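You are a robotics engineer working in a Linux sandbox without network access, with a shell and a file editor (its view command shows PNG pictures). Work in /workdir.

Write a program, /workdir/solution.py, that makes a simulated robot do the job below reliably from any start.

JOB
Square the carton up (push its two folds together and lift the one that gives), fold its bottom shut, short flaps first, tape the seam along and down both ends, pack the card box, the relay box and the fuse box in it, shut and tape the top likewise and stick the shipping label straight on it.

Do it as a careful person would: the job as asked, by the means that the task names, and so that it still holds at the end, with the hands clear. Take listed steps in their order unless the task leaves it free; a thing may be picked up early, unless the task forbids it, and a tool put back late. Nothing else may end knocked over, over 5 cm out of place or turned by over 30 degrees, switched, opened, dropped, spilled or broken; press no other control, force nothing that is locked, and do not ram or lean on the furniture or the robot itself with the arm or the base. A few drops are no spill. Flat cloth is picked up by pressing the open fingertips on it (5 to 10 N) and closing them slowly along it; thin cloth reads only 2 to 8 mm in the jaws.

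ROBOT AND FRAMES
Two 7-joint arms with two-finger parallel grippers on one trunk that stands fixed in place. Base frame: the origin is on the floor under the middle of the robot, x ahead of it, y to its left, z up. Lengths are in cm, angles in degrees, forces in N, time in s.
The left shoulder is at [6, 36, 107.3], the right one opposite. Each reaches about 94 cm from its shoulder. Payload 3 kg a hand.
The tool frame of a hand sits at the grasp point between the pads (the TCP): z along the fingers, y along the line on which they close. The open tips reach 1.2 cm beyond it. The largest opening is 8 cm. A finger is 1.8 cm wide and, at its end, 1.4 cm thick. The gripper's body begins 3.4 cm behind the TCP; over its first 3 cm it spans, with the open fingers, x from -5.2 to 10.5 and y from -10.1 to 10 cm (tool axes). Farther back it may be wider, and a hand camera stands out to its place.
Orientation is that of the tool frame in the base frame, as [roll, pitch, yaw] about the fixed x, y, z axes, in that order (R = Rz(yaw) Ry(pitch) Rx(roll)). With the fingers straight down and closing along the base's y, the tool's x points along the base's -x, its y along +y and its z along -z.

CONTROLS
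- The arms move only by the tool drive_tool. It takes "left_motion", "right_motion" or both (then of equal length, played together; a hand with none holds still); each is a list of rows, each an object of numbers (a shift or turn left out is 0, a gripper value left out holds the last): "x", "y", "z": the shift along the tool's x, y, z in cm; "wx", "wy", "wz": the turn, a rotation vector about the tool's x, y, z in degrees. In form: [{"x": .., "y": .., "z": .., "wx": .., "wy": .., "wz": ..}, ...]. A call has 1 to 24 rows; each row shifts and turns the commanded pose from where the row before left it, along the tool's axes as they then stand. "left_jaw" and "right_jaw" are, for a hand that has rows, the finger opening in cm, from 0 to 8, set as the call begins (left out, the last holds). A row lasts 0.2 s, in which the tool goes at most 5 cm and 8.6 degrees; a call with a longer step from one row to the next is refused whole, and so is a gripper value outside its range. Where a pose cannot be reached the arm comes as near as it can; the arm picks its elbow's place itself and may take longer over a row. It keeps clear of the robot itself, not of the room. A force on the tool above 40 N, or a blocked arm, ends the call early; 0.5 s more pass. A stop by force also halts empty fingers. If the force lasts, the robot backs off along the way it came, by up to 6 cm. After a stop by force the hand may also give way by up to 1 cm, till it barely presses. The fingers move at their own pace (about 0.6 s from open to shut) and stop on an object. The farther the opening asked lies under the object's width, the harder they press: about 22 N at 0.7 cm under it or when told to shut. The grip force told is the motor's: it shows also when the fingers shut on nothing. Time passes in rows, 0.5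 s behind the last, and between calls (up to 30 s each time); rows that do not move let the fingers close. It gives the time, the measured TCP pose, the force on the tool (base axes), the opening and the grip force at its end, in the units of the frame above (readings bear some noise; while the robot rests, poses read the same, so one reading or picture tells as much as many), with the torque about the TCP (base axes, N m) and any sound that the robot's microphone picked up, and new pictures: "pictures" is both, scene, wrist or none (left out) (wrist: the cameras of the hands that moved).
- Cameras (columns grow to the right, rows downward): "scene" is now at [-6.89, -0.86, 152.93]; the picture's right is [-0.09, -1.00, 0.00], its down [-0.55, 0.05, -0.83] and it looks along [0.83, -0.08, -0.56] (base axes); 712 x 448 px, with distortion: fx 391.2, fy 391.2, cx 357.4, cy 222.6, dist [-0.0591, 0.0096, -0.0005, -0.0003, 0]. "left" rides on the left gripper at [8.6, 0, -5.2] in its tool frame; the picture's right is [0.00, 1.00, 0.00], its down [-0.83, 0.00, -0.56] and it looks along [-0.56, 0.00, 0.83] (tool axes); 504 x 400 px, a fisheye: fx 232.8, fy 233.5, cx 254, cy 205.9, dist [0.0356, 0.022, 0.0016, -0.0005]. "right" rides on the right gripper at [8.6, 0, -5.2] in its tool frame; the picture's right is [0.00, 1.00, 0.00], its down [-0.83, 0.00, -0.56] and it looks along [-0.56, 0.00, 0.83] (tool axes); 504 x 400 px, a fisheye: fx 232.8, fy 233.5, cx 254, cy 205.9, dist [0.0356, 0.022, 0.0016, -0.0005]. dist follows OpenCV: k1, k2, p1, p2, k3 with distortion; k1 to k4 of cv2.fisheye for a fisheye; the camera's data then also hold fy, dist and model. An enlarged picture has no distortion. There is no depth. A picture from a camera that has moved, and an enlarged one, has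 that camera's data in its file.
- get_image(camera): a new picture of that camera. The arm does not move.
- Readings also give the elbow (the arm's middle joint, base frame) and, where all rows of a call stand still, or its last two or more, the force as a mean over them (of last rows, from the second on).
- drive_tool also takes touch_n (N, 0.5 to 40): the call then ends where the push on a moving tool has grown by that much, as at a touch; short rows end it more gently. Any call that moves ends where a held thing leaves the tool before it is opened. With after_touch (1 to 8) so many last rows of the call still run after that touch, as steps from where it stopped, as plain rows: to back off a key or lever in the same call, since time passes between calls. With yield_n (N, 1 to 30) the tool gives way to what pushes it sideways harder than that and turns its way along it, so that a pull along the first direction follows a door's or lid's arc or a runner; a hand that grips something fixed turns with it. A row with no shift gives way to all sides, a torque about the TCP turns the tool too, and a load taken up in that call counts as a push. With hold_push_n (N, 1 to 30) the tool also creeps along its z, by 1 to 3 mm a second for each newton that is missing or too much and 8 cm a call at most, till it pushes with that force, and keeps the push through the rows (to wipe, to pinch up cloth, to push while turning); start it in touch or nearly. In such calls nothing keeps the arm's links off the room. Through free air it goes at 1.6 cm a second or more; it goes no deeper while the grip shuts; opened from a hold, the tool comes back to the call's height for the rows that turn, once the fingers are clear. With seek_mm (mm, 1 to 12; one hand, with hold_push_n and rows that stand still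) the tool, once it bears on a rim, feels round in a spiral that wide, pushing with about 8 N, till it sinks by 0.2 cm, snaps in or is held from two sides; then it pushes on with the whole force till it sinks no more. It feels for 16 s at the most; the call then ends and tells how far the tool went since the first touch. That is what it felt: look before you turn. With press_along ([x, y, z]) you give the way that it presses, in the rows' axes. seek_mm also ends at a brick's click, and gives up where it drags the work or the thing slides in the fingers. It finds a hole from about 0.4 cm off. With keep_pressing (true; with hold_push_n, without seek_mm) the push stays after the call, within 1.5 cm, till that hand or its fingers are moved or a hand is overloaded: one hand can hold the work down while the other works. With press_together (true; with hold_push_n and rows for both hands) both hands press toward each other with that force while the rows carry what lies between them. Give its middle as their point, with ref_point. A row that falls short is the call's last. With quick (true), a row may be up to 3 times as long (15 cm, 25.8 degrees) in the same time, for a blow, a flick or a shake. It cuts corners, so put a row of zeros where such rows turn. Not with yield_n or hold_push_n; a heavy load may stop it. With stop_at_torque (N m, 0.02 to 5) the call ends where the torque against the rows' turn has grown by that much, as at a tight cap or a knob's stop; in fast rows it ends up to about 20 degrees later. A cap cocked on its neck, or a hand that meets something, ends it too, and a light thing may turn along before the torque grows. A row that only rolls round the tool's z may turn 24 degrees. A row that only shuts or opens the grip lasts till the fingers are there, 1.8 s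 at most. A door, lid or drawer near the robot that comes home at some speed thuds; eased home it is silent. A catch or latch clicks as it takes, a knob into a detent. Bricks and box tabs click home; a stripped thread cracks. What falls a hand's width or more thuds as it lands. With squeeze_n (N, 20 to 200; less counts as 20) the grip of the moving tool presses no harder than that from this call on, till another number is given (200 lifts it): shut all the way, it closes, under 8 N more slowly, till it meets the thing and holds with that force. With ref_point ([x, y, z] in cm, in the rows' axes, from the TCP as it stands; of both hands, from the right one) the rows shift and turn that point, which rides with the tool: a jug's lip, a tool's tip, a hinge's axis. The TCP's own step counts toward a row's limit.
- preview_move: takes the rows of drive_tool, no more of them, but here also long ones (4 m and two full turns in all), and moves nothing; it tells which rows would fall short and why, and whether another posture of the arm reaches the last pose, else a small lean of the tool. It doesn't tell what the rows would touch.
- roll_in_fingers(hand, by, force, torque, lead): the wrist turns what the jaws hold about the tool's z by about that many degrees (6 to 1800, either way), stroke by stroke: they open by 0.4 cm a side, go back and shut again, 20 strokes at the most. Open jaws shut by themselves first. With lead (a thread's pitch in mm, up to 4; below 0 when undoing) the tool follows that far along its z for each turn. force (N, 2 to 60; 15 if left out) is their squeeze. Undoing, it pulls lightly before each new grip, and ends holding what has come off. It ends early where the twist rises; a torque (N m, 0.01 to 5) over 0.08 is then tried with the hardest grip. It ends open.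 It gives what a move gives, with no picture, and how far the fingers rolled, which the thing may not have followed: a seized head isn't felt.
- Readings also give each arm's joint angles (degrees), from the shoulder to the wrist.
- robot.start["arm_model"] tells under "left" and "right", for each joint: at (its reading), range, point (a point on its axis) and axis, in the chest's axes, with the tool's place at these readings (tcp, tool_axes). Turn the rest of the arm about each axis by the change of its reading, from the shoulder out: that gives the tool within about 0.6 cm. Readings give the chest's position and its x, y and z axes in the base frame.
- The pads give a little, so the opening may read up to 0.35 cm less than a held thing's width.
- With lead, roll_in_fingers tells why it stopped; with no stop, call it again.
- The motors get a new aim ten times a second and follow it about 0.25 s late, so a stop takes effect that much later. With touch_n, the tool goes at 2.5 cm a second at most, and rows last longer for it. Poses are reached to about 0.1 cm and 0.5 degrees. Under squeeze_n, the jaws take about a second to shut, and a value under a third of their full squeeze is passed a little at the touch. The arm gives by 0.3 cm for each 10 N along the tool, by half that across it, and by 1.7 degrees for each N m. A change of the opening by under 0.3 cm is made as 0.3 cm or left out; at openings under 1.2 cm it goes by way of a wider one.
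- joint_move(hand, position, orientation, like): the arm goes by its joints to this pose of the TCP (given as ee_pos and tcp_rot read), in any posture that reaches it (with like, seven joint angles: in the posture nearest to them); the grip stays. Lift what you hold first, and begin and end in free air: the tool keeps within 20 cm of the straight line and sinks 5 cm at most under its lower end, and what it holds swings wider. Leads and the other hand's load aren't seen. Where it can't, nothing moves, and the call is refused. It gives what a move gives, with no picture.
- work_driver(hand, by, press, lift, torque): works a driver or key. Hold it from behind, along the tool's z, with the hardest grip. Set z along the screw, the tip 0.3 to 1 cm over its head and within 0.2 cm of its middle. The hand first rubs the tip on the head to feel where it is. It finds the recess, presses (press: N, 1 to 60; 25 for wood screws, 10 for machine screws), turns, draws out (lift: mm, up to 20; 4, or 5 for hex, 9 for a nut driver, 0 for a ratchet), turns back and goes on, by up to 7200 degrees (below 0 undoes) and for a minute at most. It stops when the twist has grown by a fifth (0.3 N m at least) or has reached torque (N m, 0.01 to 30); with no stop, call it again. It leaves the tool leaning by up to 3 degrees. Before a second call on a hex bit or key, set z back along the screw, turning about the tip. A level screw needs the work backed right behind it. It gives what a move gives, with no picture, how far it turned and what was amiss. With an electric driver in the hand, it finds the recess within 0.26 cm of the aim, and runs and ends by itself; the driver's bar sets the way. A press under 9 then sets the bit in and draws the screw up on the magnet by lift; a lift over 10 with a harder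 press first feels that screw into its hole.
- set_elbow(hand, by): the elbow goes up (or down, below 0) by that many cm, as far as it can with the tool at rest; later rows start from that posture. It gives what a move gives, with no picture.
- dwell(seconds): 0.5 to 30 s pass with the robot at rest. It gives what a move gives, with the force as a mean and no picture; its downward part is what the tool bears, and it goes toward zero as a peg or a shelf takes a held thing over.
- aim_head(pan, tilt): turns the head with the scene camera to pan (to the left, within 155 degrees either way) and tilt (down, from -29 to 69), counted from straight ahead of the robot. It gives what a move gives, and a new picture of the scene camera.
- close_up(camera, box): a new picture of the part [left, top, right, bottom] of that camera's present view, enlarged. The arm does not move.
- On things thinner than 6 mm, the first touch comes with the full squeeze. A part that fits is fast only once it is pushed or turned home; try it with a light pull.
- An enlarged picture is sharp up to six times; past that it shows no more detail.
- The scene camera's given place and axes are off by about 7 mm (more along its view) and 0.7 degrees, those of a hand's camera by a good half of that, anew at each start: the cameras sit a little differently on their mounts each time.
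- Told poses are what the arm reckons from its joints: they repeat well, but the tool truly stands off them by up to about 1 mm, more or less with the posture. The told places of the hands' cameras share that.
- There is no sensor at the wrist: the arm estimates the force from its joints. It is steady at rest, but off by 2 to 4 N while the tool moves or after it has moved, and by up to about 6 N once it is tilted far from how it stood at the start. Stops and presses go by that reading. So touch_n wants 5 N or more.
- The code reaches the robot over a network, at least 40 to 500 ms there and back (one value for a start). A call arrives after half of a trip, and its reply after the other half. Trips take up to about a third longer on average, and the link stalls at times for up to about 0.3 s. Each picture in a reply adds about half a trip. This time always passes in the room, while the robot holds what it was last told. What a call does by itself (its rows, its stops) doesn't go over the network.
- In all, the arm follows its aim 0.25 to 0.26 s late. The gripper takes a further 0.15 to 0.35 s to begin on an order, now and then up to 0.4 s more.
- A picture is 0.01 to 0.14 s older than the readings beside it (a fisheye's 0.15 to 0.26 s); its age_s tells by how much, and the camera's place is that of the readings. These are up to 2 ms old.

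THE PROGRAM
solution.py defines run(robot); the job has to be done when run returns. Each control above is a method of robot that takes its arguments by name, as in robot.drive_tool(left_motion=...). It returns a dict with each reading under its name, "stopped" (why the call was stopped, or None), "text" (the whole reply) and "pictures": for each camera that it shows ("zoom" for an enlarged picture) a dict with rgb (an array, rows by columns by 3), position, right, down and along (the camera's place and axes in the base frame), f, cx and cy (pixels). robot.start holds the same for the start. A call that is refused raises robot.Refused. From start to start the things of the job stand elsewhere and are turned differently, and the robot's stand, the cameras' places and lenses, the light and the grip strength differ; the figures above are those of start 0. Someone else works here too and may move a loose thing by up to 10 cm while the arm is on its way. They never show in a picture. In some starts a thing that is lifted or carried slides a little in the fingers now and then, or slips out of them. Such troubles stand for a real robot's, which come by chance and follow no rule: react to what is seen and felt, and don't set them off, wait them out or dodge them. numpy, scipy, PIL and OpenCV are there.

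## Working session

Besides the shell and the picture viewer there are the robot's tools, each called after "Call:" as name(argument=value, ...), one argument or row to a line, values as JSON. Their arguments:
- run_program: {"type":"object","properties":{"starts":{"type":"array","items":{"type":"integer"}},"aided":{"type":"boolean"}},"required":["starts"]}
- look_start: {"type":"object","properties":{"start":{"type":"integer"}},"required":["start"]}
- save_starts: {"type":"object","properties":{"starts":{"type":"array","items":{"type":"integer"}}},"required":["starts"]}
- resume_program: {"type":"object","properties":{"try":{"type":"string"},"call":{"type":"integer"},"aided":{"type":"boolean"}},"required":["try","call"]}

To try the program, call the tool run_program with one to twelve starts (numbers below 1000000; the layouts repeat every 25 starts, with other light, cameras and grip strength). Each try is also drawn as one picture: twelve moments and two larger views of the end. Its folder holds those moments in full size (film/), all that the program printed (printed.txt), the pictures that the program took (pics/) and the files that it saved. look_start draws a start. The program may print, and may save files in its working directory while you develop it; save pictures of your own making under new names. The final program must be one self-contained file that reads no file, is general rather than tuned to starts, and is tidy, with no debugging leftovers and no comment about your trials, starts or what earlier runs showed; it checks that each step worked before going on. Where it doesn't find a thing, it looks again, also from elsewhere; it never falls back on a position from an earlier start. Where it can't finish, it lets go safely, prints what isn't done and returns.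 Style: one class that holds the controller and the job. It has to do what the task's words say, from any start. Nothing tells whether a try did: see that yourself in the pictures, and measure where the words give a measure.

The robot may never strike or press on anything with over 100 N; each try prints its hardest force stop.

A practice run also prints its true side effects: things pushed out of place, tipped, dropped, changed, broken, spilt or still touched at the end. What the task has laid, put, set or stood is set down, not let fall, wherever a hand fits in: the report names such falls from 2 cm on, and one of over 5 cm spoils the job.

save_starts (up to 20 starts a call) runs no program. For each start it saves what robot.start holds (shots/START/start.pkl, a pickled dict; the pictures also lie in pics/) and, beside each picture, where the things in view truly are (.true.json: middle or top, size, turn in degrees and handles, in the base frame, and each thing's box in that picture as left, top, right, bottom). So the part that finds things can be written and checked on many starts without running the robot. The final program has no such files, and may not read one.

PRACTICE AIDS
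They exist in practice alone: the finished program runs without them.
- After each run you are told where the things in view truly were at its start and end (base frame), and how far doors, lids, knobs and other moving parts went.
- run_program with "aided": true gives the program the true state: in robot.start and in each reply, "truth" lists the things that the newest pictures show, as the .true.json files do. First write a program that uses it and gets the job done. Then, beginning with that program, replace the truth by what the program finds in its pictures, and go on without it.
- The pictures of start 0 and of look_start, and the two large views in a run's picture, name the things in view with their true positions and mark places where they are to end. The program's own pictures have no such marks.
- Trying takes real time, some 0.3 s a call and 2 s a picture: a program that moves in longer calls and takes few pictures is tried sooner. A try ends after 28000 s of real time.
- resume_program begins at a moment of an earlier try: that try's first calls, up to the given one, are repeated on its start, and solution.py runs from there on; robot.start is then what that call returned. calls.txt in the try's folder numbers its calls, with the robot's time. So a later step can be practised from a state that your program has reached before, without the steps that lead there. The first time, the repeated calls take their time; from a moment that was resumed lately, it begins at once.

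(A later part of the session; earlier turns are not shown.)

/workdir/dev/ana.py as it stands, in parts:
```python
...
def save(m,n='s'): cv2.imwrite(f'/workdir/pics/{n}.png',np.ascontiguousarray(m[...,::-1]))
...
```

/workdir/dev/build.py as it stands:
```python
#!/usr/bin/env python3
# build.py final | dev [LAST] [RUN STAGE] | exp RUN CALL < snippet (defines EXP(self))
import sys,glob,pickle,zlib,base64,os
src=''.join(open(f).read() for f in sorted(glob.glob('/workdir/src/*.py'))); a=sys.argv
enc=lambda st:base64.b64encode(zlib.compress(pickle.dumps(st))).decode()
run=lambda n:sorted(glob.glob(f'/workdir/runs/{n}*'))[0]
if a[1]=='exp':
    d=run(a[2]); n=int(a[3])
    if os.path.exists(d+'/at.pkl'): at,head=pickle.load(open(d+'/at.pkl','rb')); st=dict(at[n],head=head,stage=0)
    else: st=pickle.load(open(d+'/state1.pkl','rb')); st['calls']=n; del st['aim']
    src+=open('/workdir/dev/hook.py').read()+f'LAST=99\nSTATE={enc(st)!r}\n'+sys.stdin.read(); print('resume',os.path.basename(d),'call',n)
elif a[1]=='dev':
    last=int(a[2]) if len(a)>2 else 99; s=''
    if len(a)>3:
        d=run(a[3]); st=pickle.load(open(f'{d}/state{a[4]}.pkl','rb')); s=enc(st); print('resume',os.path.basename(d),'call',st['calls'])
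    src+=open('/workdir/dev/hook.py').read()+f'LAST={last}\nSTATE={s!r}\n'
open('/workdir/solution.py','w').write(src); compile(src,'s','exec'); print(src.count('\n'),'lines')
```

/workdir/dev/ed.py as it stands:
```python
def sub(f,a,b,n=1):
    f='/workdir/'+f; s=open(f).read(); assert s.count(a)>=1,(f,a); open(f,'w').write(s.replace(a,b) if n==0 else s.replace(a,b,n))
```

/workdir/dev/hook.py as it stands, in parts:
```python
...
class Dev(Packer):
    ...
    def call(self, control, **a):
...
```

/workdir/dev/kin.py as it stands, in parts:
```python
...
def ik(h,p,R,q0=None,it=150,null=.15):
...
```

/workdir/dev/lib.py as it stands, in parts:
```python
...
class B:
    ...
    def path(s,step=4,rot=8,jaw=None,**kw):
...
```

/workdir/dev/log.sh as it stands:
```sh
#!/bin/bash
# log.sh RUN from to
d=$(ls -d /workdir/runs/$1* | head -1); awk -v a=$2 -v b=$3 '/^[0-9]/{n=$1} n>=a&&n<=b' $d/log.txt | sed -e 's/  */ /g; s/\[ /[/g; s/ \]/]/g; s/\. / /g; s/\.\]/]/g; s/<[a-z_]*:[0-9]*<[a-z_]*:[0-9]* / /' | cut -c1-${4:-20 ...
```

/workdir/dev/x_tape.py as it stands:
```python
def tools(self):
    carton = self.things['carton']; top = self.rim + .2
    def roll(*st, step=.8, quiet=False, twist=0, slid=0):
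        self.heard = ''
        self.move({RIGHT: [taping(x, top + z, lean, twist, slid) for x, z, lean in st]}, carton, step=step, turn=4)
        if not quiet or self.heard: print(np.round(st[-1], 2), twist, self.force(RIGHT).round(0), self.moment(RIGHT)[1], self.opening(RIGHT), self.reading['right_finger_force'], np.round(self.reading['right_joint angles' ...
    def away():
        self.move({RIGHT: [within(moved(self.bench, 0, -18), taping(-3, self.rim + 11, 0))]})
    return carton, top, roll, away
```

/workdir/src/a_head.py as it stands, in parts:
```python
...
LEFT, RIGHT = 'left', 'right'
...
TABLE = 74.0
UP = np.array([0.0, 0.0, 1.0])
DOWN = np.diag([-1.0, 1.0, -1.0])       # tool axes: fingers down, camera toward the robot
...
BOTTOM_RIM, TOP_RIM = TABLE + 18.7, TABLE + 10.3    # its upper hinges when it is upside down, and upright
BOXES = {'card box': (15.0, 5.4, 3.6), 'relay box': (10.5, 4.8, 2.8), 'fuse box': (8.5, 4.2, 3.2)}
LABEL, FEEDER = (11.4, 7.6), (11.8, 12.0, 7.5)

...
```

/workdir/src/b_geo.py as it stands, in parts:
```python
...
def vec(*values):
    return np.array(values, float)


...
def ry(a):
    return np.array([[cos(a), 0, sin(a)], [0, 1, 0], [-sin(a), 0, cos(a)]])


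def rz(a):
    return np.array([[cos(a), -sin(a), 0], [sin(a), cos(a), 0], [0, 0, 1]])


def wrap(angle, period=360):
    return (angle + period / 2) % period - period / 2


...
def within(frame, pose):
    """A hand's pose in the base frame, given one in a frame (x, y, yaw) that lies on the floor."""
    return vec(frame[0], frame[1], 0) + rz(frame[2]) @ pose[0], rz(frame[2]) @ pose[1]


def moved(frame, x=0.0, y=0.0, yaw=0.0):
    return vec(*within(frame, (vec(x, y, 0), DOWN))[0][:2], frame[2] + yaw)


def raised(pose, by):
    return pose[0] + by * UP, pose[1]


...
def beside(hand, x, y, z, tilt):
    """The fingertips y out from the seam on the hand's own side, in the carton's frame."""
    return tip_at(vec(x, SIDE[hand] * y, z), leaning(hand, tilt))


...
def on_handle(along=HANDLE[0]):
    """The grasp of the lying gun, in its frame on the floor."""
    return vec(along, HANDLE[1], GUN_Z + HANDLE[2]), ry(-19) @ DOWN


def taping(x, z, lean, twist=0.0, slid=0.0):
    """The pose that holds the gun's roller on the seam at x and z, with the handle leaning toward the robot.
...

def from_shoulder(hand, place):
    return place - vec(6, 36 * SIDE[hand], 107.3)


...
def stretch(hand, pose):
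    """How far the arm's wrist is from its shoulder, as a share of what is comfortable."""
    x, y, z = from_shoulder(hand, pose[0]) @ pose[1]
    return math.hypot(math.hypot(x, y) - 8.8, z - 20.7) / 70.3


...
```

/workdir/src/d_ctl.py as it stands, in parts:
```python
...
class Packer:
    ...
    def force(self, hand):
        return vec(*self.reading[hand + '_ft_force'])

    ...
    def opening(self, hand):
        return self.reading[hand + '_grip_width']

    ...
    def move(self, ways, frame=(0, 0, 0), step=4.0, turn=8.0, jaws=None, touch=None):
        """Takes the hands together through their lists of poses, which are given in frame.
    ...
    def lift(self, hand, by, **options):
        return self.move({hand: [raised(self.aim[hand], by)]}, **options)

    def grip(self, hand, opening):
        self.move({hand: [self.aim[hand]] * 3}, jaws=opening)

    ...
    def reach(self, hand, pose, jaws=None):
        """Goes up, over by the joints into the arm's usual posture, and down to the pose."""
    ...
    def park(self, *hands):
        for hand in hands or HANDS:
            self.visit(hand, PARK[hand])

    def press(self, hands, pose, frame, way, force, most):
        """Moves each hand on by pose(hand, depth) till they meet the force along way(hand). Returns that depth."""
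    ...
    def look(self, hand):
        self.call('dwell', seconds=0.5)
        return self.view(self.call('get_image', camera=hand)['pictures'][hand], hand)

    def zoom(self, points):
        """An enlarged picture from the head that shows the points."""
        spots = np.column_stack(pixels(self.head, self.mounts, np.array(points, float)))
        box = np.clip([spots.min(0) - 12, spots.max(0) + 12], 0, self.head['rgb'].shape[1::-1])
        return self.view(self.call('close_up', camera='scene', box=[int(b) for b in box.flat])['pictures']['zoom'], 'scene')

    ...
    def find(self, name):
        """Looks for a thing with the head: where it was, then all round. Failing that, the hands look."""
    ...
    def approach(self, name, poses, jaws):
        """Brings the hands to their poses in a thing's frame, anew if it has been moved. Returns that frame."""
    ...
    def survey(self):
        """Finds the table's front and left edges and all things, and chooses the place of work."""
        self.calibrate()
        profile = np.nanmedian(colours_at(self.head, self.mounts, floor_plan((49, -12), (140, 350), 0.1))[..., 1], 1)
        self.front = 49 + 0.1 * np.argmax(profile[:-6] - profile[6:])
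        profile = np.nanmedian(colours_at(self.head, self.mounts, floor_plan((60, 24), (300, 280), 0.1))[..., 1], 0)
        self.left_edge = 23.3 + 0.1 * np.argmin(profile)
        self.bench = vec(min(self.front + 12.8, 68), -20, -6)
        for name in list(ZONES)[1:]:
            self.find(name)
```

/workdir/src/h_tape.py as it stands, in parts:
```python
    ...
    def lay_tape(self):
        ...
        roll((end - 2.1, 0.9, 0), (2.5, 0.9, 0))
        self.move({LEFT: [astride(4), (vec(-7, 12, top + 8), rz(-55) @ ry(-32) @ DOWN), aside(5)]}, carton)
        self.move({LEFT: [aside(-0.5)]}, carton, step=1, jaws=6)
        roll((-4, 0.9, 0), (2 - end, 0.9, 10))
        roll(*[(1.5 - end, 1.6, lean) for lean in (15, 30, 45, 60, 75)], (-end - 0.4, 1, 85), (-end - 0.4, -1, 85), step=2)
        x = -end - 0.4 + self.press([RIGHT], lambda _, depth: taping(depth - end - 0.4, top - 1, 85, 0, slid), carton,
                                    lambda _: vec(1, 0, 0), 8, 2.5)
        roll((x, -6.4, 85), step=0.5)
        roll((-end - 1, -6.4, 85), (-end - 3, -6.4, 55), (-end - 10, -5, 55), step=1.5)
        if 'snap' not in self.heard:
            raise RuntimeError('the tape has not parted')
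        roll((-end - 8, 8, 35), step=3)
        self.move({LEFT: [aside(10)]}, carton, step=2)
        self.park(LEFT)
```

```bash
cd /workdir; ls runs/069*/pics | tail -8; python3 - <<'E'
from PIL import Image; import glob
f=sorted(glob.glob('runs/069*/pics/*zoom.png'))[-2:]+sorted(glob.glob('runs/069*/pics/*left.png'))[-1:]
ims=[Image.open(x) for x in f]; print([i.size for i in ims])
W=Image.new('RGB',(1500,1000)); W.paste(ims[0].resize((600,int(600*ims[0].height/ims[0].width))),(0,0)); W.paste(ims[1].resize((900,int(900*ims[1].height/ims[1].width))),(600,0)); W.paste(ims[2],(0,560)); W.save('pics/s.png')
E
```

```text
534_scene.json
534_scene.png
[]Traceback (most recent call last):
  File "<stdin>", line 4, in <module>
IndexError: list index out of range
```

View /workdir/pics/s.png

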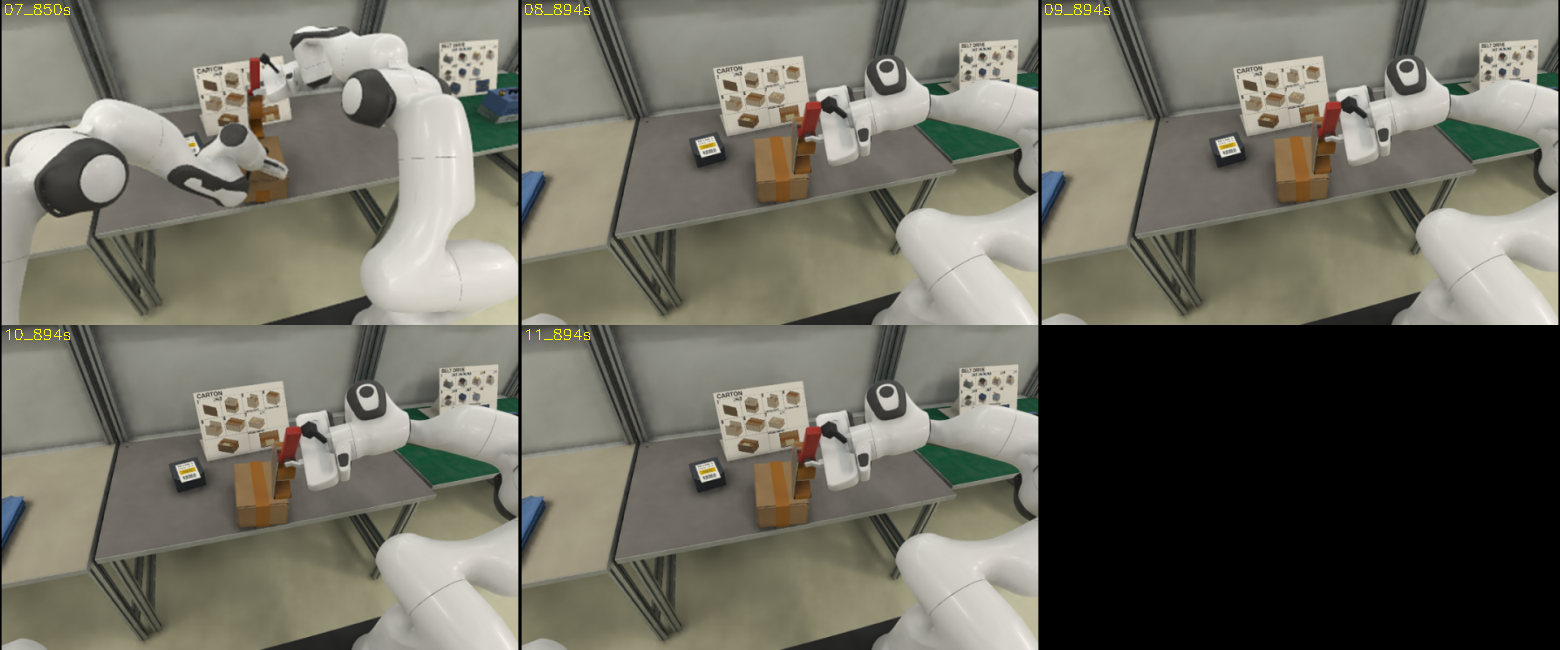

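```bash
cd /workdir; (cat dev/x_tape.py; cat <<'E'
def EXP(self):
    carton, top, roll, away = tools(self); end = 13.55
    roll((-end - 5, -6.4, 25), step=1.5); roll((-end - 8.5, -5, 15), step=1.5); roll((-end - 6, 8, 10), step=3)
    self.lift(LEFT, 10); self.park(LEFT); away()
    self.move({RIGHT: [within(self.things['gun'], raised(on_handle(), 14))]}); print(self.reading['right_joint angles'])
    self.zoom([(55, -10, 73), (55, -28, 86), (60, -10, 86)])
    self.zoom([(108, -8, 74), (108, -42, 74), (112, -8, 100), (112, -42, 100)])
    self.reach(LEFT, (vec(68, 8, 100), rz(-140) @ DOWN)); self.move({LEFT: [(vec(78, -8, 90), rz(-170) @ DOWN @ ry(-10))]}); self.look(LEFT)
E
) | python3 dev/build.py exp 068 468
cat > dev/last.py <<'E'
# last.py RUN pattern:n[:width] ... -> pics/s.png, the last n pictures of each pattern side by side
from PIL import Image; import glob,sys
ims=[]
for a in sys.argv[2:]:
    p,n,*w=a.split(':'); fs=sorted(glob.glob(f'/workdir/runs/{sys.argv[1]}*/pics/*{p}.png'))
    for f in (fs[-int(n):] if n[0]!='@' else [fs[-int(n[1:])]]):
        i=Image.open(f); k=int(w[0]) if w else 500; ims.append(i.resize((k,int(k*i.height/i.width)),Image.LANCZOS))
x=y=h=0; P=[]
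for i in ims:
    if x+i.width>1520: x,y,h=0,y+h,0
    P.append((i,x,y)); x+=i.width; h=max(h,i.height)
W=Image.new('RGB',(max(x+i.width for i,x,_ in P),y+h))
for i,x,y in P: W.paste(i,(x,y))
W.save('/workdir/pics/s.png')
E
```

```text
resume 068_start0 call 468
1331 lines
```

Call:
resume_program(
  try="068_start0",
  call=468,
  aided=true,
)

```text
start 0: the program ran to its end; ended at 914 s after 13 calls; force stops 0; side effects: sp gun is still touched; picture: runs/070_start0/film.png
truly, at the start (base frame, cm): card box middle [64.8, 27.5, 75.8], turned 29.0 degrees; carton inside top [72.0, -17.6, 82.8], turned -99.0 degrees; relay box middle [69.8, 1.3, 75.4], turned -180.0 degrees; fuse box middle [68.4, 10.9, 75.6], turned 76.0 degrees; shipping label middle [84.0, 4.9, 81.5], turned -79.0 degrees; carton back bottom flap middle [64.4, -33.5, 75.2], turned to 0.0 degrees (shut 90.0, open 0.0); carton front bottom flap middle [67.1, -16.8, 74.2], turned to 0.0 degrees (shut 90.0, open 0.0); carton right bottom flap middle [64.2, -37.0, 74.5], turned to -0.0 degrees (shut 90.0, open 0.0); carton left bottom flap middle [68.1, -13.3, 74.9], turned to 0.0 degrees (shut 90.0, open 0.0); carton back wall middle [73.6, -35.0, 75.2], turned to 178.0 degrees (shut 90.0, open 0.0); carton left wall middle [77.0, -14.8, 74.9], turned to 2.0 degrees (shut 90.0, open 0.0); label feeder middle [86.5, 5.4, 77.7], turned -79.0 degrees
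truly, at the end (base frame, cm): carton middle [69.0, -11.6, 79.2], turned -7.0 degrees; shipping label middle [84.0, 4.9, 81.5], turned -79.0 degrees; red tape gun middle [86.2, -62.2, 90.9], turned 0.0 degrees; carton front top flap middle [68.4, -15.9, 84.3], turned to 90.3 degrees (shut 90.0, open 0.0); label feeder middle [86.5, 5.4, 77.7], turned -79.0 degrees; carton left top flap middle [60.1, -19.2, 83.9], turned to 90.0 degrees (shut 90.0, open 0.0); carton front bottom flap middle [68.4, -15.9, 74.2], turned to 90.0 degrees (shut 90.0, open 0.0); carton right wall middle [80.0, -21.8, 79.2], turned to 89.6 degrees (shut 90.0, open 0.0); carton back top flap middle [67.4, -24.5, 84.3], turned to 90.2 degrees (shut 90.0, open 0.0); carton left wall middle [55.8, -18.6, 79.2], turned to 89.6 degrees (shut 90.0, open 0.0); carton back wall middle [66.8, -28.8, 79.2], turned to 90.4 degrees (shut 90.0, open 0.0); leaflet middle [110.2, -23.4, 87.3], turned -84.0 degrees
truly, parts that move: carton back bottom flap turns from 90 (shut) to 0 (open) degrees: 0 at the start, 0 to 0 on the way, 0 at the end; carton front bottom flap turns from 90 (shut) to 0 (open) degrees: 0 at the start, 0 to 90 on the way, 90 at the end; carton right bottom flap turns from 90 (shut) to 0 (open) degrees: -0 at the start, -0 to -0 on the way, -0 at the end; carton left bottom flap turns from 90 (shut) to 0 (open) degrees: 0 at the start, 0 to 0 on the way, 0 at the end; carton back wall turns from 90 (shut) to 0 (open) degrees: 178 at the start, 90.4 to 178 on the way, 90.4 at the end; carton left wall turns from 90 (shut) to 0 (open) degrees: 2 at the start, 2 to 89.6 on the way, 89.6 at the end; carton front top flap turns from 90 (shut) to 0 (open) degrees: 90.3 at the start,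 90.3 to 90.3 on the way, 90.3 at the end; carton back top flap turns from 90 (shut) to 0 (open) degrees: 90.2 at the start, 90.2 to 90.2 on the way, 90.2 at the end
[-18.55  -6.4   25.  ] 0 [ 1.  6. -2.] 0.58 2.2 22.8 [-13  -7  19 159 102  66   3]  
[-22.05  -5.    15.  ] 0 [ 4.  5. -3.] 0.83 2.2 21.6 [-13 -11  19 158  97  67  18] heard: snap 
[-19.55   8.    10.  ] 0 [ 2.  6. -3.] 0.59 2.2 22.2 [-15 -22  17 148  86  73  45]  
[-20.4, 49.9, -0.7, 71.7, 10.2, 41.1, -27.5]
  #480 EXP:1331 ['left hand out of reach, approached as far as the arm can: row 5 (row 5: the arm is stretched; short by 3.7 cm and 5.0 degrees)']
FAILED exp RuntimeError('the left hand fell short') [('work', 1291), ('<lambda>', 1289), ('EXP', 1331), ('move', 556)]
bw=90 fb=90 lw=90 ft=90 bt=90 lt=90
```

```bash
cd /workdir; rm pics/s.png; python3 dev/last.py 070 zoom:@2:380 zoom:1:760 left:1:380
```

```text
(no output)
```

View /workdir/pics/s.png

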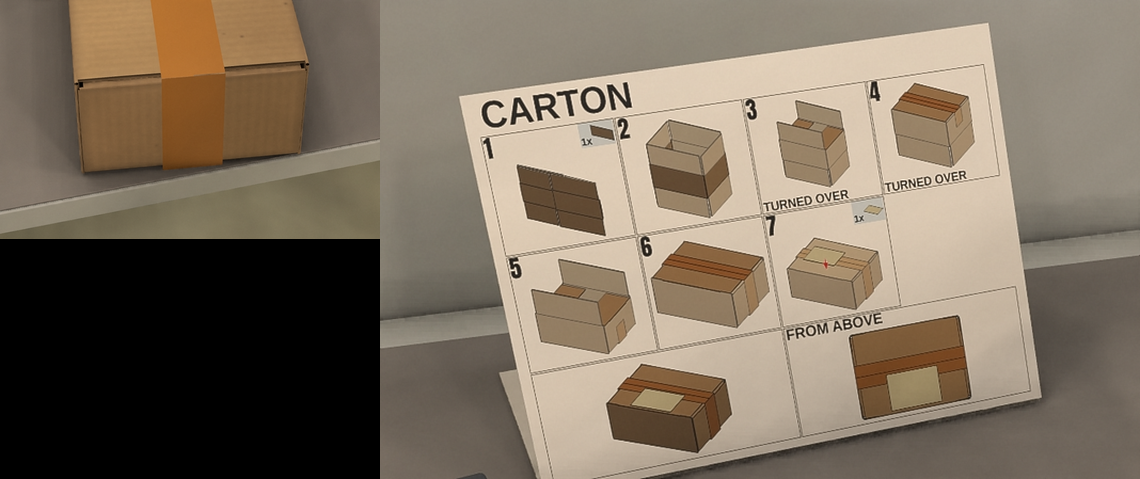

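```bash
cd /workdir
cat > dev/t3.py <<'E'
import sys; sys.path.insert(0,'/workdir/dev')
import kin
src=open('/workdir/src/a_head.py').read()+open('/workdir/src/b_geo.py').read(); exec(src)
end=13.55
for bench in ((67.5,-20,-6),(69,-20,-10),(68.5,-20,-8)):
  for top in (92.9,84.5):
    q=[-15,0,17,136,85,67,35]; out=[]
    for x,z,l in ((-4,1,0),(-12,1.6,45),(-12,1.6,60),(-12,1.6,75),(-12,1.6,90),(-13.95,-1,85),(-13.95,-1,100),(-9,1.6,60),(-9,1.6,75),(-9,1.6,90),(-15,-5.3,85),(-16.5,-5.3,55)):
        q,e,a,_=kin.ik('right',*within(bench,taping(x,top+z,l)),q,null=0); out.append('%d%s'%(q[3],'!'*int(e>.1)))
    q=[-15,40,17,70,85,67,35]
    for x,z,l,t in ((end+.8,4,0,0),(end+.8,-5.3,-1,0),(end,-5.3,-1,10),(end,-.7,-1,10)):
        P=within(bench,taping(x,top+z,l,t)); q,e,a,_=kin.ik('right',*P,q,null=0); out.append('%d%s(%.2f)'%(q[3],'!'*int(e>.1),stretch('right',P)))
    print(bench,top,*out)
E
python3 dev/t3.py; grep -n "front" dev/lay.py | head -3; grep -h "fit calibrate" runs/04[5-9]*/printed.txt | head -2; ls shots | tr '\n' ' '
```

```text
(67.5, -20, -6) 92.9 110 159 168 174! 174! 174! 173 163 169 170 174! 173 51(0.99) 55(0.98) 53(0.99) 50(0.99)
(67.5, -20, -6) 84.5 112 160 168 171 168 169 162 162 166 163 165 170 57(0.98) 56(0.98) 54(0.99) 54(0.99)
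(69, -20, -10) 92.9 110 158 166 172 174! 174! 172 161 167 169 174! 171 50(0.99) 55(0.98) 53(0.99) 50(0.99)
(69, -20, -10) 84.5 112 159 166 169 167 168 162 161 164 162 164 168 57(0.98) 55(0.98) 53(0.99) 54(0.99)
(68.5, -20, -8) 92.9 109 158 167 173 174! 174! 172 162 168 169 174! 172 49(1.00) 54(0.99) 51(0.99) 48(1.00)
(68.5, -20, -8) 84.5 112 159 166 169 167 169 162 161 164 163 165 169 56(0.98) 54(0.98) 52(0.99) 52(0.99)
   fit calibrate r+r+r+l+l+l [  0.23  76.3  -18.29  -9.56] 1.00 
   fit calibrate s [0.1  0.2  0.14 0.03] 1.00 
0 1 10 11 12 13 14 15 16 17 18 19 2 20 21 22 23 24 3 4 5 6 7 8 9 
```

```bash
cd /workdir; python3 - <<'E'
import sys; sys.path.insert(0,'dev')
from ed import sub
sub('src/h_tape.py',"roll((-end - 1, -6.4, 85), (-end - 3, -6.4, 55), (-end - 10, -5, 55), step=1.5)","roll((-end - 1, -LEG, 85), (-end - 2.5, -LEG, 50), (-end - 5, -LEG, 25), (-end - 9.5, -LEG, 10), step=1.5)")
sub('src/h_tape.py',"roll((-end - 8, 8, 35), step=3)","roll((-end - 6, 8, 10), step=3)")
sub('src/h_tape.py',"-6.4","-LEG",0)
sub('src/h_tape.py',"-6.3","-LEG",0)
sub('src/a_head.py',"LABEL, FEEDER =","LEG = 5.3                               # how far the tape runs down an end wall\nLABEL, FEEDER =")
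sub('src/d_ctl.py',"        self.bench = vec(min(self.front + 12.8, 68), -20, -6)\n","        farther = np.clip(self.front - 54.7, 0, 1.5)\n        self.bench = vec(67.5 + farther, -20, -6 - 2.7 * farther)\n")
E
python3 dev/build.py dev 13 067 12; grep -n "def pinch" -A6 dev/lib.py; grep -n '"shipping label"' -A22 shots/0/pics/000_scene.true.json | tr -d '\n ' | cut -c1-600
```

```text
resume 067_start0 call 421
1316 lines
134:def pinch(az,t,side=1):
135-    "hand pointing along azimuth az, pitched down t, jaws closing up/down; side=+1 camera to the left of the pointing direction"
136-    return Rz(az)@Ry(t)@frame([1,0,0],x=[0,side,0])
1:{"time_s":0.0,"things":[{"name":"cardbox","centre":[64.8,27.5,75.8],"size":[15.0,5.4,3.6],"yaw":29.0,"tilt":0,"foot_top_z":[74.0,77.6],"box":[203,297,244,351]},{"name":"cartoninside","top":[72.0,-17.6,82.8],"size":[22.8,15.8],"yaw":-99.0},{"name":"relaybox","centre":[69.8,1.3,75.4],"size":[10.5,4.8,2.8],"yaw":-180.0,"tilt":0,"foot_top_z":[74.0,76.8],"box":[314,287,333,323]},{"name":"fusebox","centre":[68.4,10.9,75.6],"size":[8.5,4.2,3.2],"yaw":76.0,"tilt":0,"foot_top_z":[74.0,77.2],"box":[269,299,305,321]},{"name":"shippinglabel","centre":[84.0,4.9,81.5],"size":[7.6,11.4,0.0],"yaw":-79.0,"ti
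```

Call:
resume_program(
  try="067_start0",
  call=421,
  aided=true,
)

```text
start 0: the program ran to its end; ended at 909 s after 48 calls; force stops 0; side effects: none; picture: runs/071_start0/film.png
truly, at the start (base frame, cm): card box middle [64.8, 27.5, 75.8], turned 29.0 degrees; carton inside top [72.0, -17.6, 82.8], turned -99.0 degrees; relay box middle [69.8, 1.3, 75.4], turned -180.0 degrees; fuse box middle [68.4, 10.9, 75.6], turned 76.0 degrees; shipping label middle [84.0, 4.9, 81.5], turned -79.0 degrees; carton back bottom flap middle [64.4, -33.5, 75.2], turned to 0.0 degrees (shut 90.0, open 0.0); carton front bottom flap middle [67.1, -16.8, 74.2], turned to 0.0 degrees (shut 90.0, open 0.0); carton right bottom flap middle [64.2, -37.0, 74.5], turned to -0.0 degrees (shut 90.0, open 0.0); carton left bottom flap middle [68.1, -13.3, 74.9], turned to 0.0 degrees (shut 90.0, open 0.0); carton back wall middle [73.6, -35.0, 75.2], turned to 178.0 degrees (shut 90.0, open 0.0); carton left wall middle [77.0, -14.8, 74.9], turned to 2.0 degrees (shut 90.0, open 0.0); label feeder middle [86.5, 5.4, 77.7], turned -79.0 degrees
truly, at the end (base frame, cm): carton middle [68.9, -11.6, 79.2], turned -7.0 degrees; shipping label middle [84.0, 4.9, 81.5], turned -79.0 degrees
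truly, parts that move: carton back bottom flap turns from 90 (shut) to 0 (open) degrees: 0 at the start, 0 to 0 on the way, 0 at the end; carton front bottom flap turns from 90 (shut) to 0 (open) degrees: 0 at the start, 0 to 90.2 on the way, 90 at the end; carton right bottom flap turns from 90 (shut) to 0 (open) degrees: -0 at the start, -0 to 89.9 on the way, 89.7 at the end; carton left bottom flap turns from 90 (shut) to 0 (open) degrees: 0 at the start, 0 to 89.9 on the way, 89.8 at the end; carton back wall turns from 90 (shut) to 0 (open) degrees: 178 at the start, 90.4 to 178 on the way, 90.4 at the end; carton left wall turns from 90 (shut) to 0 (open) degrees: 2 at the start, 2 to 89.6 on the way, 89.6 at the end; carton back top flap turns from 90 (shut) to 0 (open) degrees: -45.3 at the start, -55.3 to 90.2 on the way, 90.2 at the end; carton right top flap turns from 90 (shut) to 0 (open) degrees: -0 at the start, -0 to 125.9 on the way, 90 at the end
   fit gun r [ 86.1 -62.1  -0.1] 0.97 err [-0.1  0.1 -0.1]
   fit carton l [ 67.8 -20.3  -7.7  91.7  44.6  90.2  50.5  90. ] 0.85 err [-0.1 -0.1 -0.7]
  #463 tape:1052 stopped in row 5 (right hand): the force on the tool changed by as much as was asked; the commanded pose now l
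   fit carton s [ 67.7 -20.2  -7.6  90.4  90.3  90.7  89.9  90. ] 0.91 err [-0.2 -0.  -0.6]
   flap False 21 0.00
   flap False 21 0.00
== 12 tape the top: call 469 t 908 real 142 bw=90 rb=90 fb=90 lw=90 rw=90 bt=90 rt=90 ft=90 lt=90
```

```bash
cd /workdir; dev/log.sh 071 436 470 140 | grep -v "^4[0-9]* . \(reach\|lay_tape\)"; python3 dev/last.py 042 zoom:6:500
```

```text
436 d roll:1061 r [85.3 -22.8 106.6] F[2 7 -3] M[-0.45, 0.49, 0.45] w2.20 q[-11 51 14 60 63 75 74]
437 d roll:1061 r [84.8 -22.7 97.2] F[4 5 -3] M[-0.27, 0.49, 0.72] w2.20 q[-11 57 14 62 63 72 68]
438 d roll:1061 r [85 -22.9 97.2] F[6 5 -2] M[-0.55, -0.15, 0.47] w2.23 q[-11 58 14 60 63 74 71]
 > heard: rip
439 d roll:1061 r [85 -22.8 101.8] F[6 6 -3] M[-0.52, 0.03, 0.67] w2.26 q[-11 54 14 60 62 75 75]
 > heard: snap, rip
440 d roll:1061 r [81.9 -22.4 104.5] F[2 6 -3] M[-0.35, 0.56, 0.4] w2.20 q[-11 44 13 74 66 73 67]
441 d press:615 r [81.8 -22.4 104.3] F[4 6 -4] M[-0.24, 0.61, 0.64] w2.20 q[-11 44 13 74 66 73 67]
442 d press:615 r [81.9 -22.4 104] F[3 6 -0] M[-0.36, 0.37, 0.77] w2.20 q[-11 44 13 74 67 73 67]
443 d press:615 r [81.8 -22.4 103.9] F[2 5 5] M[-0.39, 0.39, 0.51] w2.20 q[-11 44 13 74 67 73 67]
 > heard: rip
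444 d roll:1061 r [73.5 -21.2 103.9] F[4 5 8] M[-0.3, 0.61, 0.61] w2.20 q[-14 29 14 99 72 70 58]
 > heard: rip, rip
447 d roll:1061 r [56.4 -19 104.2] F[5 4 7] M[-0.08, 0.41, 0.63] w2.20 q[-15 0 16 137 86 67 36]
 > heard: rip, rip, rip, rip
448 d roll:1061 r [36 -16.2 88.4] F[2 7 -1] M[-0.21, 0.91, 0.31] w2.20 q[-13 12 16 170 120 86 -89]
449 d press:615 r [36 -16.2 88.4] F[1 7 -1] M[-0.14, 0.9, 0.36] w2.20 q[-13 12 16 170 120 86 -88]
450 d press:615 r [36.3 -16.3 88.4] F[0 7 -2] M[-0.14, 0.78, 0.1] w2.20 q[-13 12 15 170 119 86 -88]
451 d press:615 r [36.5 -16.3 88.4] F[-0 7 -3] M[-0.08, 0.59, 0.23] w2.20 q[-13 12 15 170 119 86 -88]
452 d press:615 r [36.6 -16.3 88.3] F[-4 6 -1] M[-0.01, 0.87, 0.51] w2.20 q[-13 13 15 170 120 86 -88]
 > heard: rip
453 d press:615 r [36.6 -16.3 88.3] F[-5 6 -1] M[-0.03, 0.85, 0.46] w2.20 q[-13 13 15 170 120 86 -88]
454 d press:615 r [36.7 -16.3 88.3] F[-7 6 0] M[-0.26, 1.02, 0.4] w2.20 q[-13 13 16 170 120 86 -88]
455 d roll:1061 r [36.6 -16.3 84] F[-4 8 -0] M[-0.01, 0.99, 0.54] w2.20 q[-15 25 14 164 116 86 -96]
 > heard: rip, snap, rip
456 d roll:1061 r [45 -17.4 97.8] F[2 3 -1] M[-0.44, 0.66, 0.53] w2.20 q[-13 -9 18 156 94 67 24]
 > heard: snap
457 d roll:1061 r [48.4 -17.9 111.1] F[2 5 -5] M[-0.12, 0.53, 0.31] w2.20 q[-15 -22 17 149 86 73 45]
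461 d tape:1050 r [82.1 -63.8 91] F[0 4 -5] M[-0.53, 0.45, 0.13] w2.20 q[-20 50 -1 72 10 41 -28]
462 d tape:1051 r [82.1 -63.9 80.1] F[1 2 -2] M[-0.16, 0.45, -0.01] w2.20 q[-21 61 1 69 11 32 -30]
463 d tape:1052 r [82.1 -63.9 77.1] F[1 -0 -1] M[-0.08, 0.25, 0.26] w2.20 q[-21 65 1 67 11 31 -30]
 > stopped in row 5 (right hand): the force on the tool changed by as much as was asked; the commanded pose now lies on the row's line, as f
464 d grip:571<tape:1053 r [82.1 -63.9 77.1] F[1 1 0] M[0.0, 0.12, 0.21] w4.99 q[-21 65 1 66 11 31 -30]
465 d lift:568<tape:1054 r [82.1 -63.9 88] F[1 3 -2] M[-0.3, 0.17, 0.11] w4.99 q[-21 52 0 72 11 38 -28]
```

View /workdir/pics/s.png

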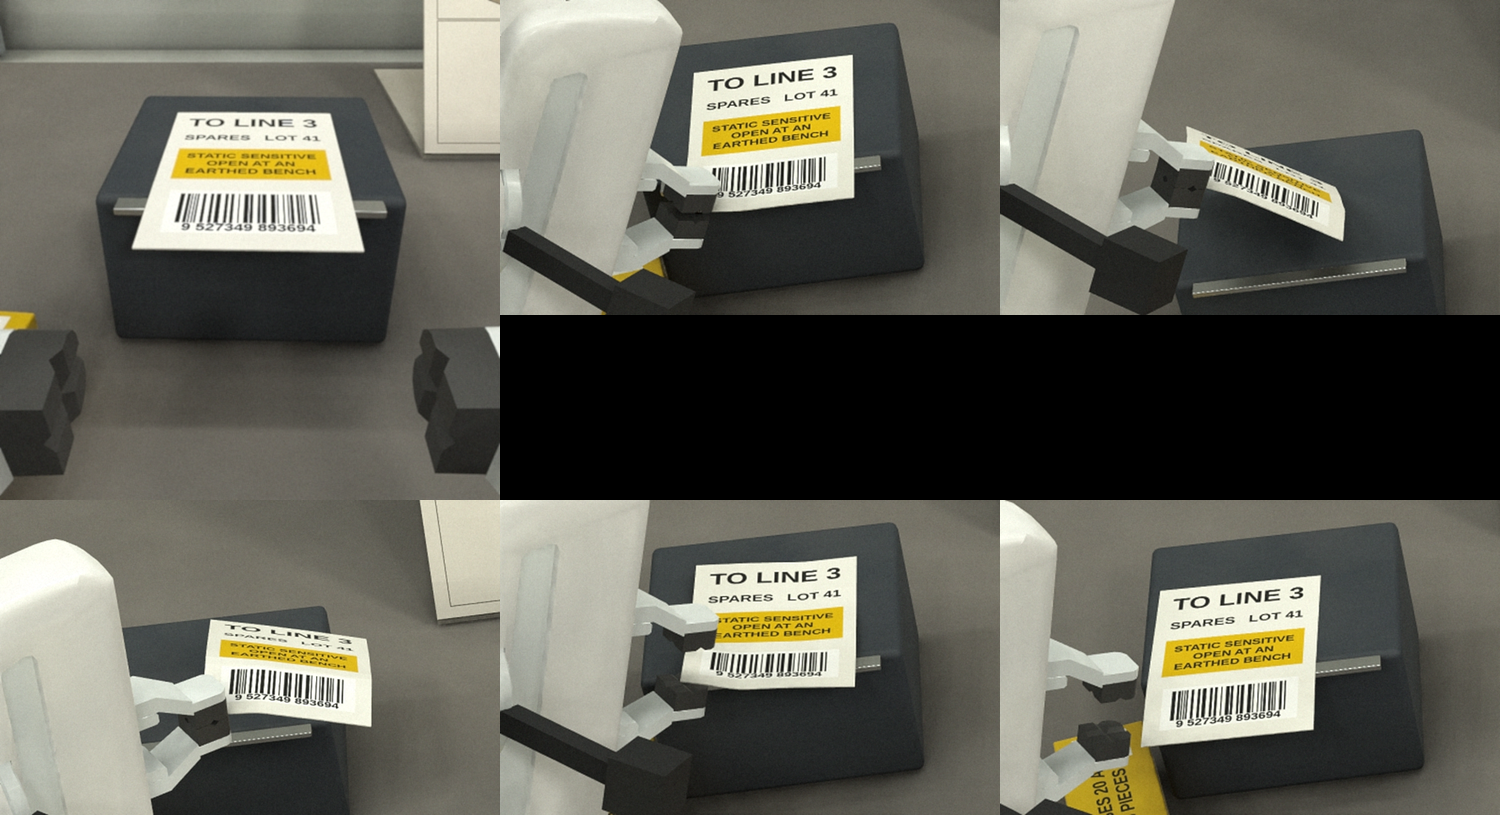

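```bash
cd /workdir; cat >> src/b_geo.py <<'E'
E
python3 - <<'E'
import sys; sys.path.insert(0,'dev')
from ed import sub
sub('src/b_geo.py','''def from_shoulder(''','''def pinching(z, pitch, azimuth, back=0.0):
    """The left hand's pinch of the label's near left corner, in the label's frame on the floor."""
    corner = vec(0.4 - LABEL[0] / 2, LABEL[1] / 2 - 0.5, z)
    return corner - back * rz(azimuth)[:, 0], rz(azimuth) @ ry(90 + pitch) @ rz(-90)


def from_shoulder(''')
E
cat > dev/x_label.py <<'E'
def lab(self, s):
    self.T.clear(); self.call('get_image', camera='scene'); t = self.T.get('shipping label', {})
    c = self.things['carton']; p = vec(*t.get('centre', (0, 0, 0))); loc = (p - (*c[:2], 0)) @ rz(c[2])
    print(s, loc.round(1), 'yaw', round(wrap(t.get('yaw', 0) + 90 - c[2], 180), 1), 'tilt', t.get('tilt'), t.get('foot_top_z'), self.force(LEFT).round(0), self.force(RIGHT).round(0), self.opening(LEFT), self.heard); self.heard = ''
    if t: self.zoom([p + (8, 8, 3), p - (8, 8, 3), p + (8, -8, 0), p + (-8, 8, 0)])
E
(cat dev/x_label.py; cat <<'E'
def EXP(self):
    self.find('label'); L = self.things['label']; Z = TABLE + 7.6; az = -60
    self.reach(LEFT, within(L, pinching(Z + 8, 32, az, 5)), 2.5)
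    self.move({LEFT: [pinching(Z, 32, az, 4)]}, L, step=2); self.move({LEFT: [pinching(Z, 32, az)]}, L, step=1, touch=8); lab(self, 'in')
    self.grip(LEFT, 0); lab(self, 'shut')
    self.move({LEFT: [pinching(Z + 3, 25, az, .5), pinching(Z + 12, 10, az, 2)]}, L, step=1); lab(self, 'up')
    spot = moved(self.things['carton'], 0, 4.4); top = TOP_RIM + .2
    self.move({LEFT: [pinching(top + 10, 10, az)]}, spot, step=2.5); print(self.calls)
    for z in (6, 4, 2.8, 1.8): self.move({LEFT: [pinching(top + z, 10, az)]}, spot, step=.7); lab(self, z)
    self.grip(LEFT, 1.2); lab(self, 'open')
    self.move({LEFT: [pinching(top + 2.3, 10, az, 4)]}, spot, step=.6); lab(self, 'out')
E
) | python3 dev/build.py exp 071 469
```

```text
resume 071_start0 call 469
1338 lines
```

Call:
resume_program(
  try="071_start0",
  call=469,
  aided=true,
)

```text
start 0: the program ran to its end; ended at 942 s after 32 calls; force stops 0; side effects: sp label is still touched; picture: runs/072_start0/film.png
truly, at the start (base frame, cm): card box middle [64.8, 27.5, 75.8], turned 29.0 degrees; carton inside top [72.0, -17.6, 82.8], turned -99.0 degrees; relay box middle [69.8, 1.3, 75.4], turned -180.0 degrees; fuse box middle [68.4, 10.9, 75.6], turned 76.0 degrees; shipping label middle [84.0, 4.9, 81.5], turned -79.0 degrees; carton back bottom flap middle [64.4, -33.5, 75.2], turned to 0.0 degrees (shut 90.0, open 0.0); carton front bottom flap middle [67.1, -16.8, 74.2], turned to 0.0 degrees (shut 90.0, open 0.0); carton right bottom flap middle [64.2, -37.0, 74.5], turned to -0.0 degrees (shut 90.0, open 0.0); carton left bottom flap middle [68.1, -13.3, 74.9], turned to 0.0 degrees (shut 90.0, open 0.0); carton back wall middle [73.6, -35.0, 75.2], turned to 178.0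 degrees (shut 90.0, open 0.0); carton left wall middle [77.0, -14.8, 74.9], turned to 2.0 degrees (shut 90.0, open 0.0); label feeder middle [86.5, 5.4, 77.7], turned -79.0 degrees
truly, at the end (base frame, cm): carton middle [68.4, -10.1, 79.2], turned -2.0 degrees; shipping label middle [66.9, -11.9, 85.4], turned -98.0 degrees; carton front top flap middle [68.2, -14.4, 84.3], turned to 90.2 degrees (shut 90.0, open 0.0); carton left top flap middle [60.3, -18.4, 83.9], turned to 90.0 degrees (shut 90.0, open 0.0); carton left wall middle [55.9, -18.2, 79.2], turned to 89.6 degrees (shut 90.0, open 0.0); carton front bottom flap middle [68.2, -14.4, 74.2], turned to 90.0 degrees (shut 90.0, open 0.0); carton back top flap middle [68.0, -23.1, 84.3], turned to 90.2 degrees (shut 90.0, open 0.0); carton back wall middle [67.8, -27.4, 79.2], turned to 90.4 degrees (shut 90.0, open 0.0); carton right wall middle [80.3, -19.3, 79.2], turned to 89.6 degrees (shut 90.0, open 0.0); label feeder middle [86.5, 5.4, 77.7], turned -79.0 degrees
truly, parts that move: carton back bottom flap turns from 90 (shut) to 0 (open) degrees: 0 at the start, 0 to 0 on the way, 0 at the end; carton front bottom flap turns from 90 (shut) to 0 (open) degrees: 0 at the start, 0 to 90 on the way, 90 at the end; carton right bottom flap turns from 90 (shut) to 0 (open) degrees: -0 at the start, -0 to 89.8 on the way, 89.7 at the end; carton left bottom flap turns from 90 (shut) to 0 (open) degrees: 0 at the start, 0 to 0 on the way, 0 at the end; carton back wall turns from 90 (shut) to 0 (open) degrees: 178 at the start, 90.4 to 178 on the way, 90.4 at the end; carton left wall turns from 90 (shut) to 0 (open) degrees: 2 at the start, 2 to 89.6 on the way, 89.6 at the end; carton back top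 flap turns from 90 (shut) to 0 (open) degrees: 43.8 at the start, 43.8 to 90.2 on the way, 90.2 at the end; carton right top flap turns from 90 (shut) to 0 (open) degrees: 87.1 at the start, 87.1 to 90 on the way, 90 at the end
   fit label s [83.9  4.7 10.4] 1.00 err [-0.1 -0.2 -0.6]
in [12.9 27.1 81.5] yaw 18.6 tilt 0 [81.4, 81.6] [ 1. -0. -0.] [ 0. -0.  0.] 2.51 
shut [12.9 27.1 82. ] yaw 18.6 tilt 0 [81.4, 82.6] [-1. -2. 12.] [1. 2. 1.] 0.5 
up [10.8 28.7 91.1] yaw 16.6 tilt 29 [88.4, 93.8] [ 1. -1. -1.] [-1. -1.  2.] 0.03 
483
6 [-0.1  5.  88. ] yaw -1.4 tilt 28 [85.3, 90.6] [ 1. -1.  1.] [ 0.  1. -2.] 0.03 
4 [-0.   4.8 86.5] yaw -1.4 tilt 22 [84.4, 88.6] [ 3. -0.  1.] [ 0.  1. -2.] 0.03 
2.8 [ 0.1  4.6 85.9] yaw -0.4 tilt 16 [84.4, 87.4] [ 2. -0. -0.] [ 0.  2. -2.] 0.03 
1.8 [ 0.2  4.5 85.4] yaw -0.4 tilt 10 [84.4, 86.4] [ 2. -1.  0.] [-1.  1. -2.] 0.03 
open [ 0.2  4.6 85.4] yaw -0.4 tilt 10 [84.4, 86.3] [2. 0. 9.] [-0.  1. -0.] 1.05 
out [-1.9  8.  85.4] yaw -0.4 tilt 10 [84.5, 86.3] [ 1. -1. -2.] [0. 1. 0.] 1.24 
== 0 exp: call 501 t 941 real 58 bw=90 fb=90 lw=90 rw=90 ft=90 lt=90 bt=90 rt=90
```

```bash
cd /workdir; python3 dev/last.py 072 zoom:9:370
```

```text
(no output)
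```

View /workdir/pics/s.png

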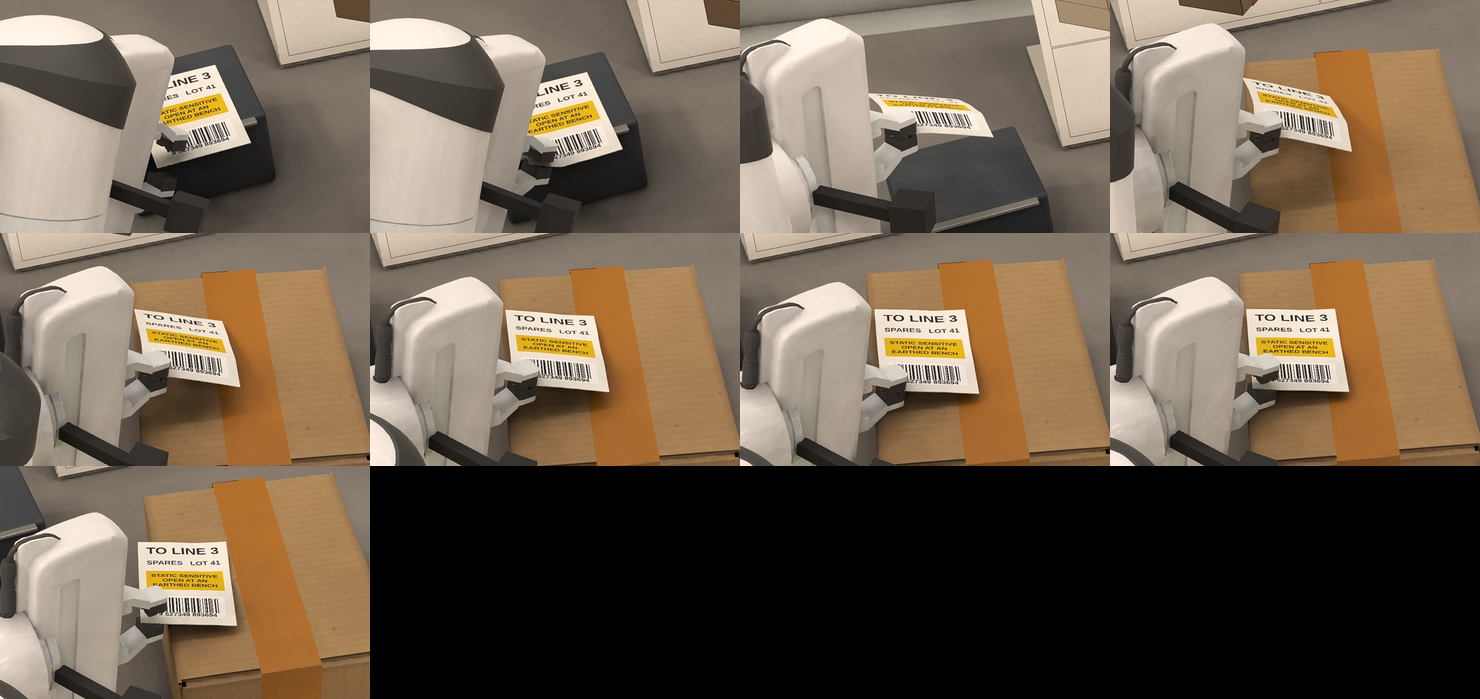

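```bash
cd /workdir; (cat dev/x_label.py; cat <<'E'
def EXP(self):
    L = self.things['label']; Z = TABLE + 8.2; az = -60
    L = self.approach('label', {LEFT: pinching(Z + 8, 32, az, 5)}, 2.5)
    self.move({LEFT: [pinching(Z - .3, 32, az, 4)]}, L, step=2); self.move({LEFT: [pinching(Z - .3, 32, az)]}, L, step=1, touch=8)
    self.move({LEFT: [pinching(Z, 32, az), pinching(Z + .3, 32, az)] + [pinching(Z + .6, 32, az)] * 2}, L, jaws=0); lab(self, 'shut')
    self.move({LEFT: [pinching(Z + 3, 25, az, .5), pinching(Z + 12, 10, az, 2)]}, L, step=1)
    spot = moved(self.things['carton'], 0, 4.4); top = TOP_RIM + .2
    self.move({LEFT: [pinching(top + 10, 10, az)]}, spot, step=2.5); self.move({LEFT: [pinching(top + 2.5, 10, az)]}, spot, step=1); lab(self, 'hover'); print(self.calls)
    dab = lambda x, y, z, tilt=0: beside(RIGHT, x, -y, top + z, tilt)
    self.reach(RIGHT, within(spot, dab(3.5, -2, 6, 25)), 0)
    self.move({RIGHT: [dab(3.5, -2, 1.5, 25)]}, spot, step=1.5)
    print(self.press([RIGHT], lambda _, d: dab(3.5, -2, 1 - d, 25), spot, lambda _: -UP, 8, 2)); lab(self, 'pressed')
    self.move({LEFT: [pinching(top + 2.7, 10, az)] * 3}, spot, jaws=1.3); lab(self, 'open')
    self.move({LEFT: [pinching(top + 2.7, 10, az, 4)]}, spot, step=.6); lab(self, 'out')
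    self.lift(RIGHT, 5); self.park(); lab(self, 'free'); print(self.calls)
E
) | python3 dev/build.py exp 072 470
```

```text
resume 072_start0 call 470
1342 lines
```

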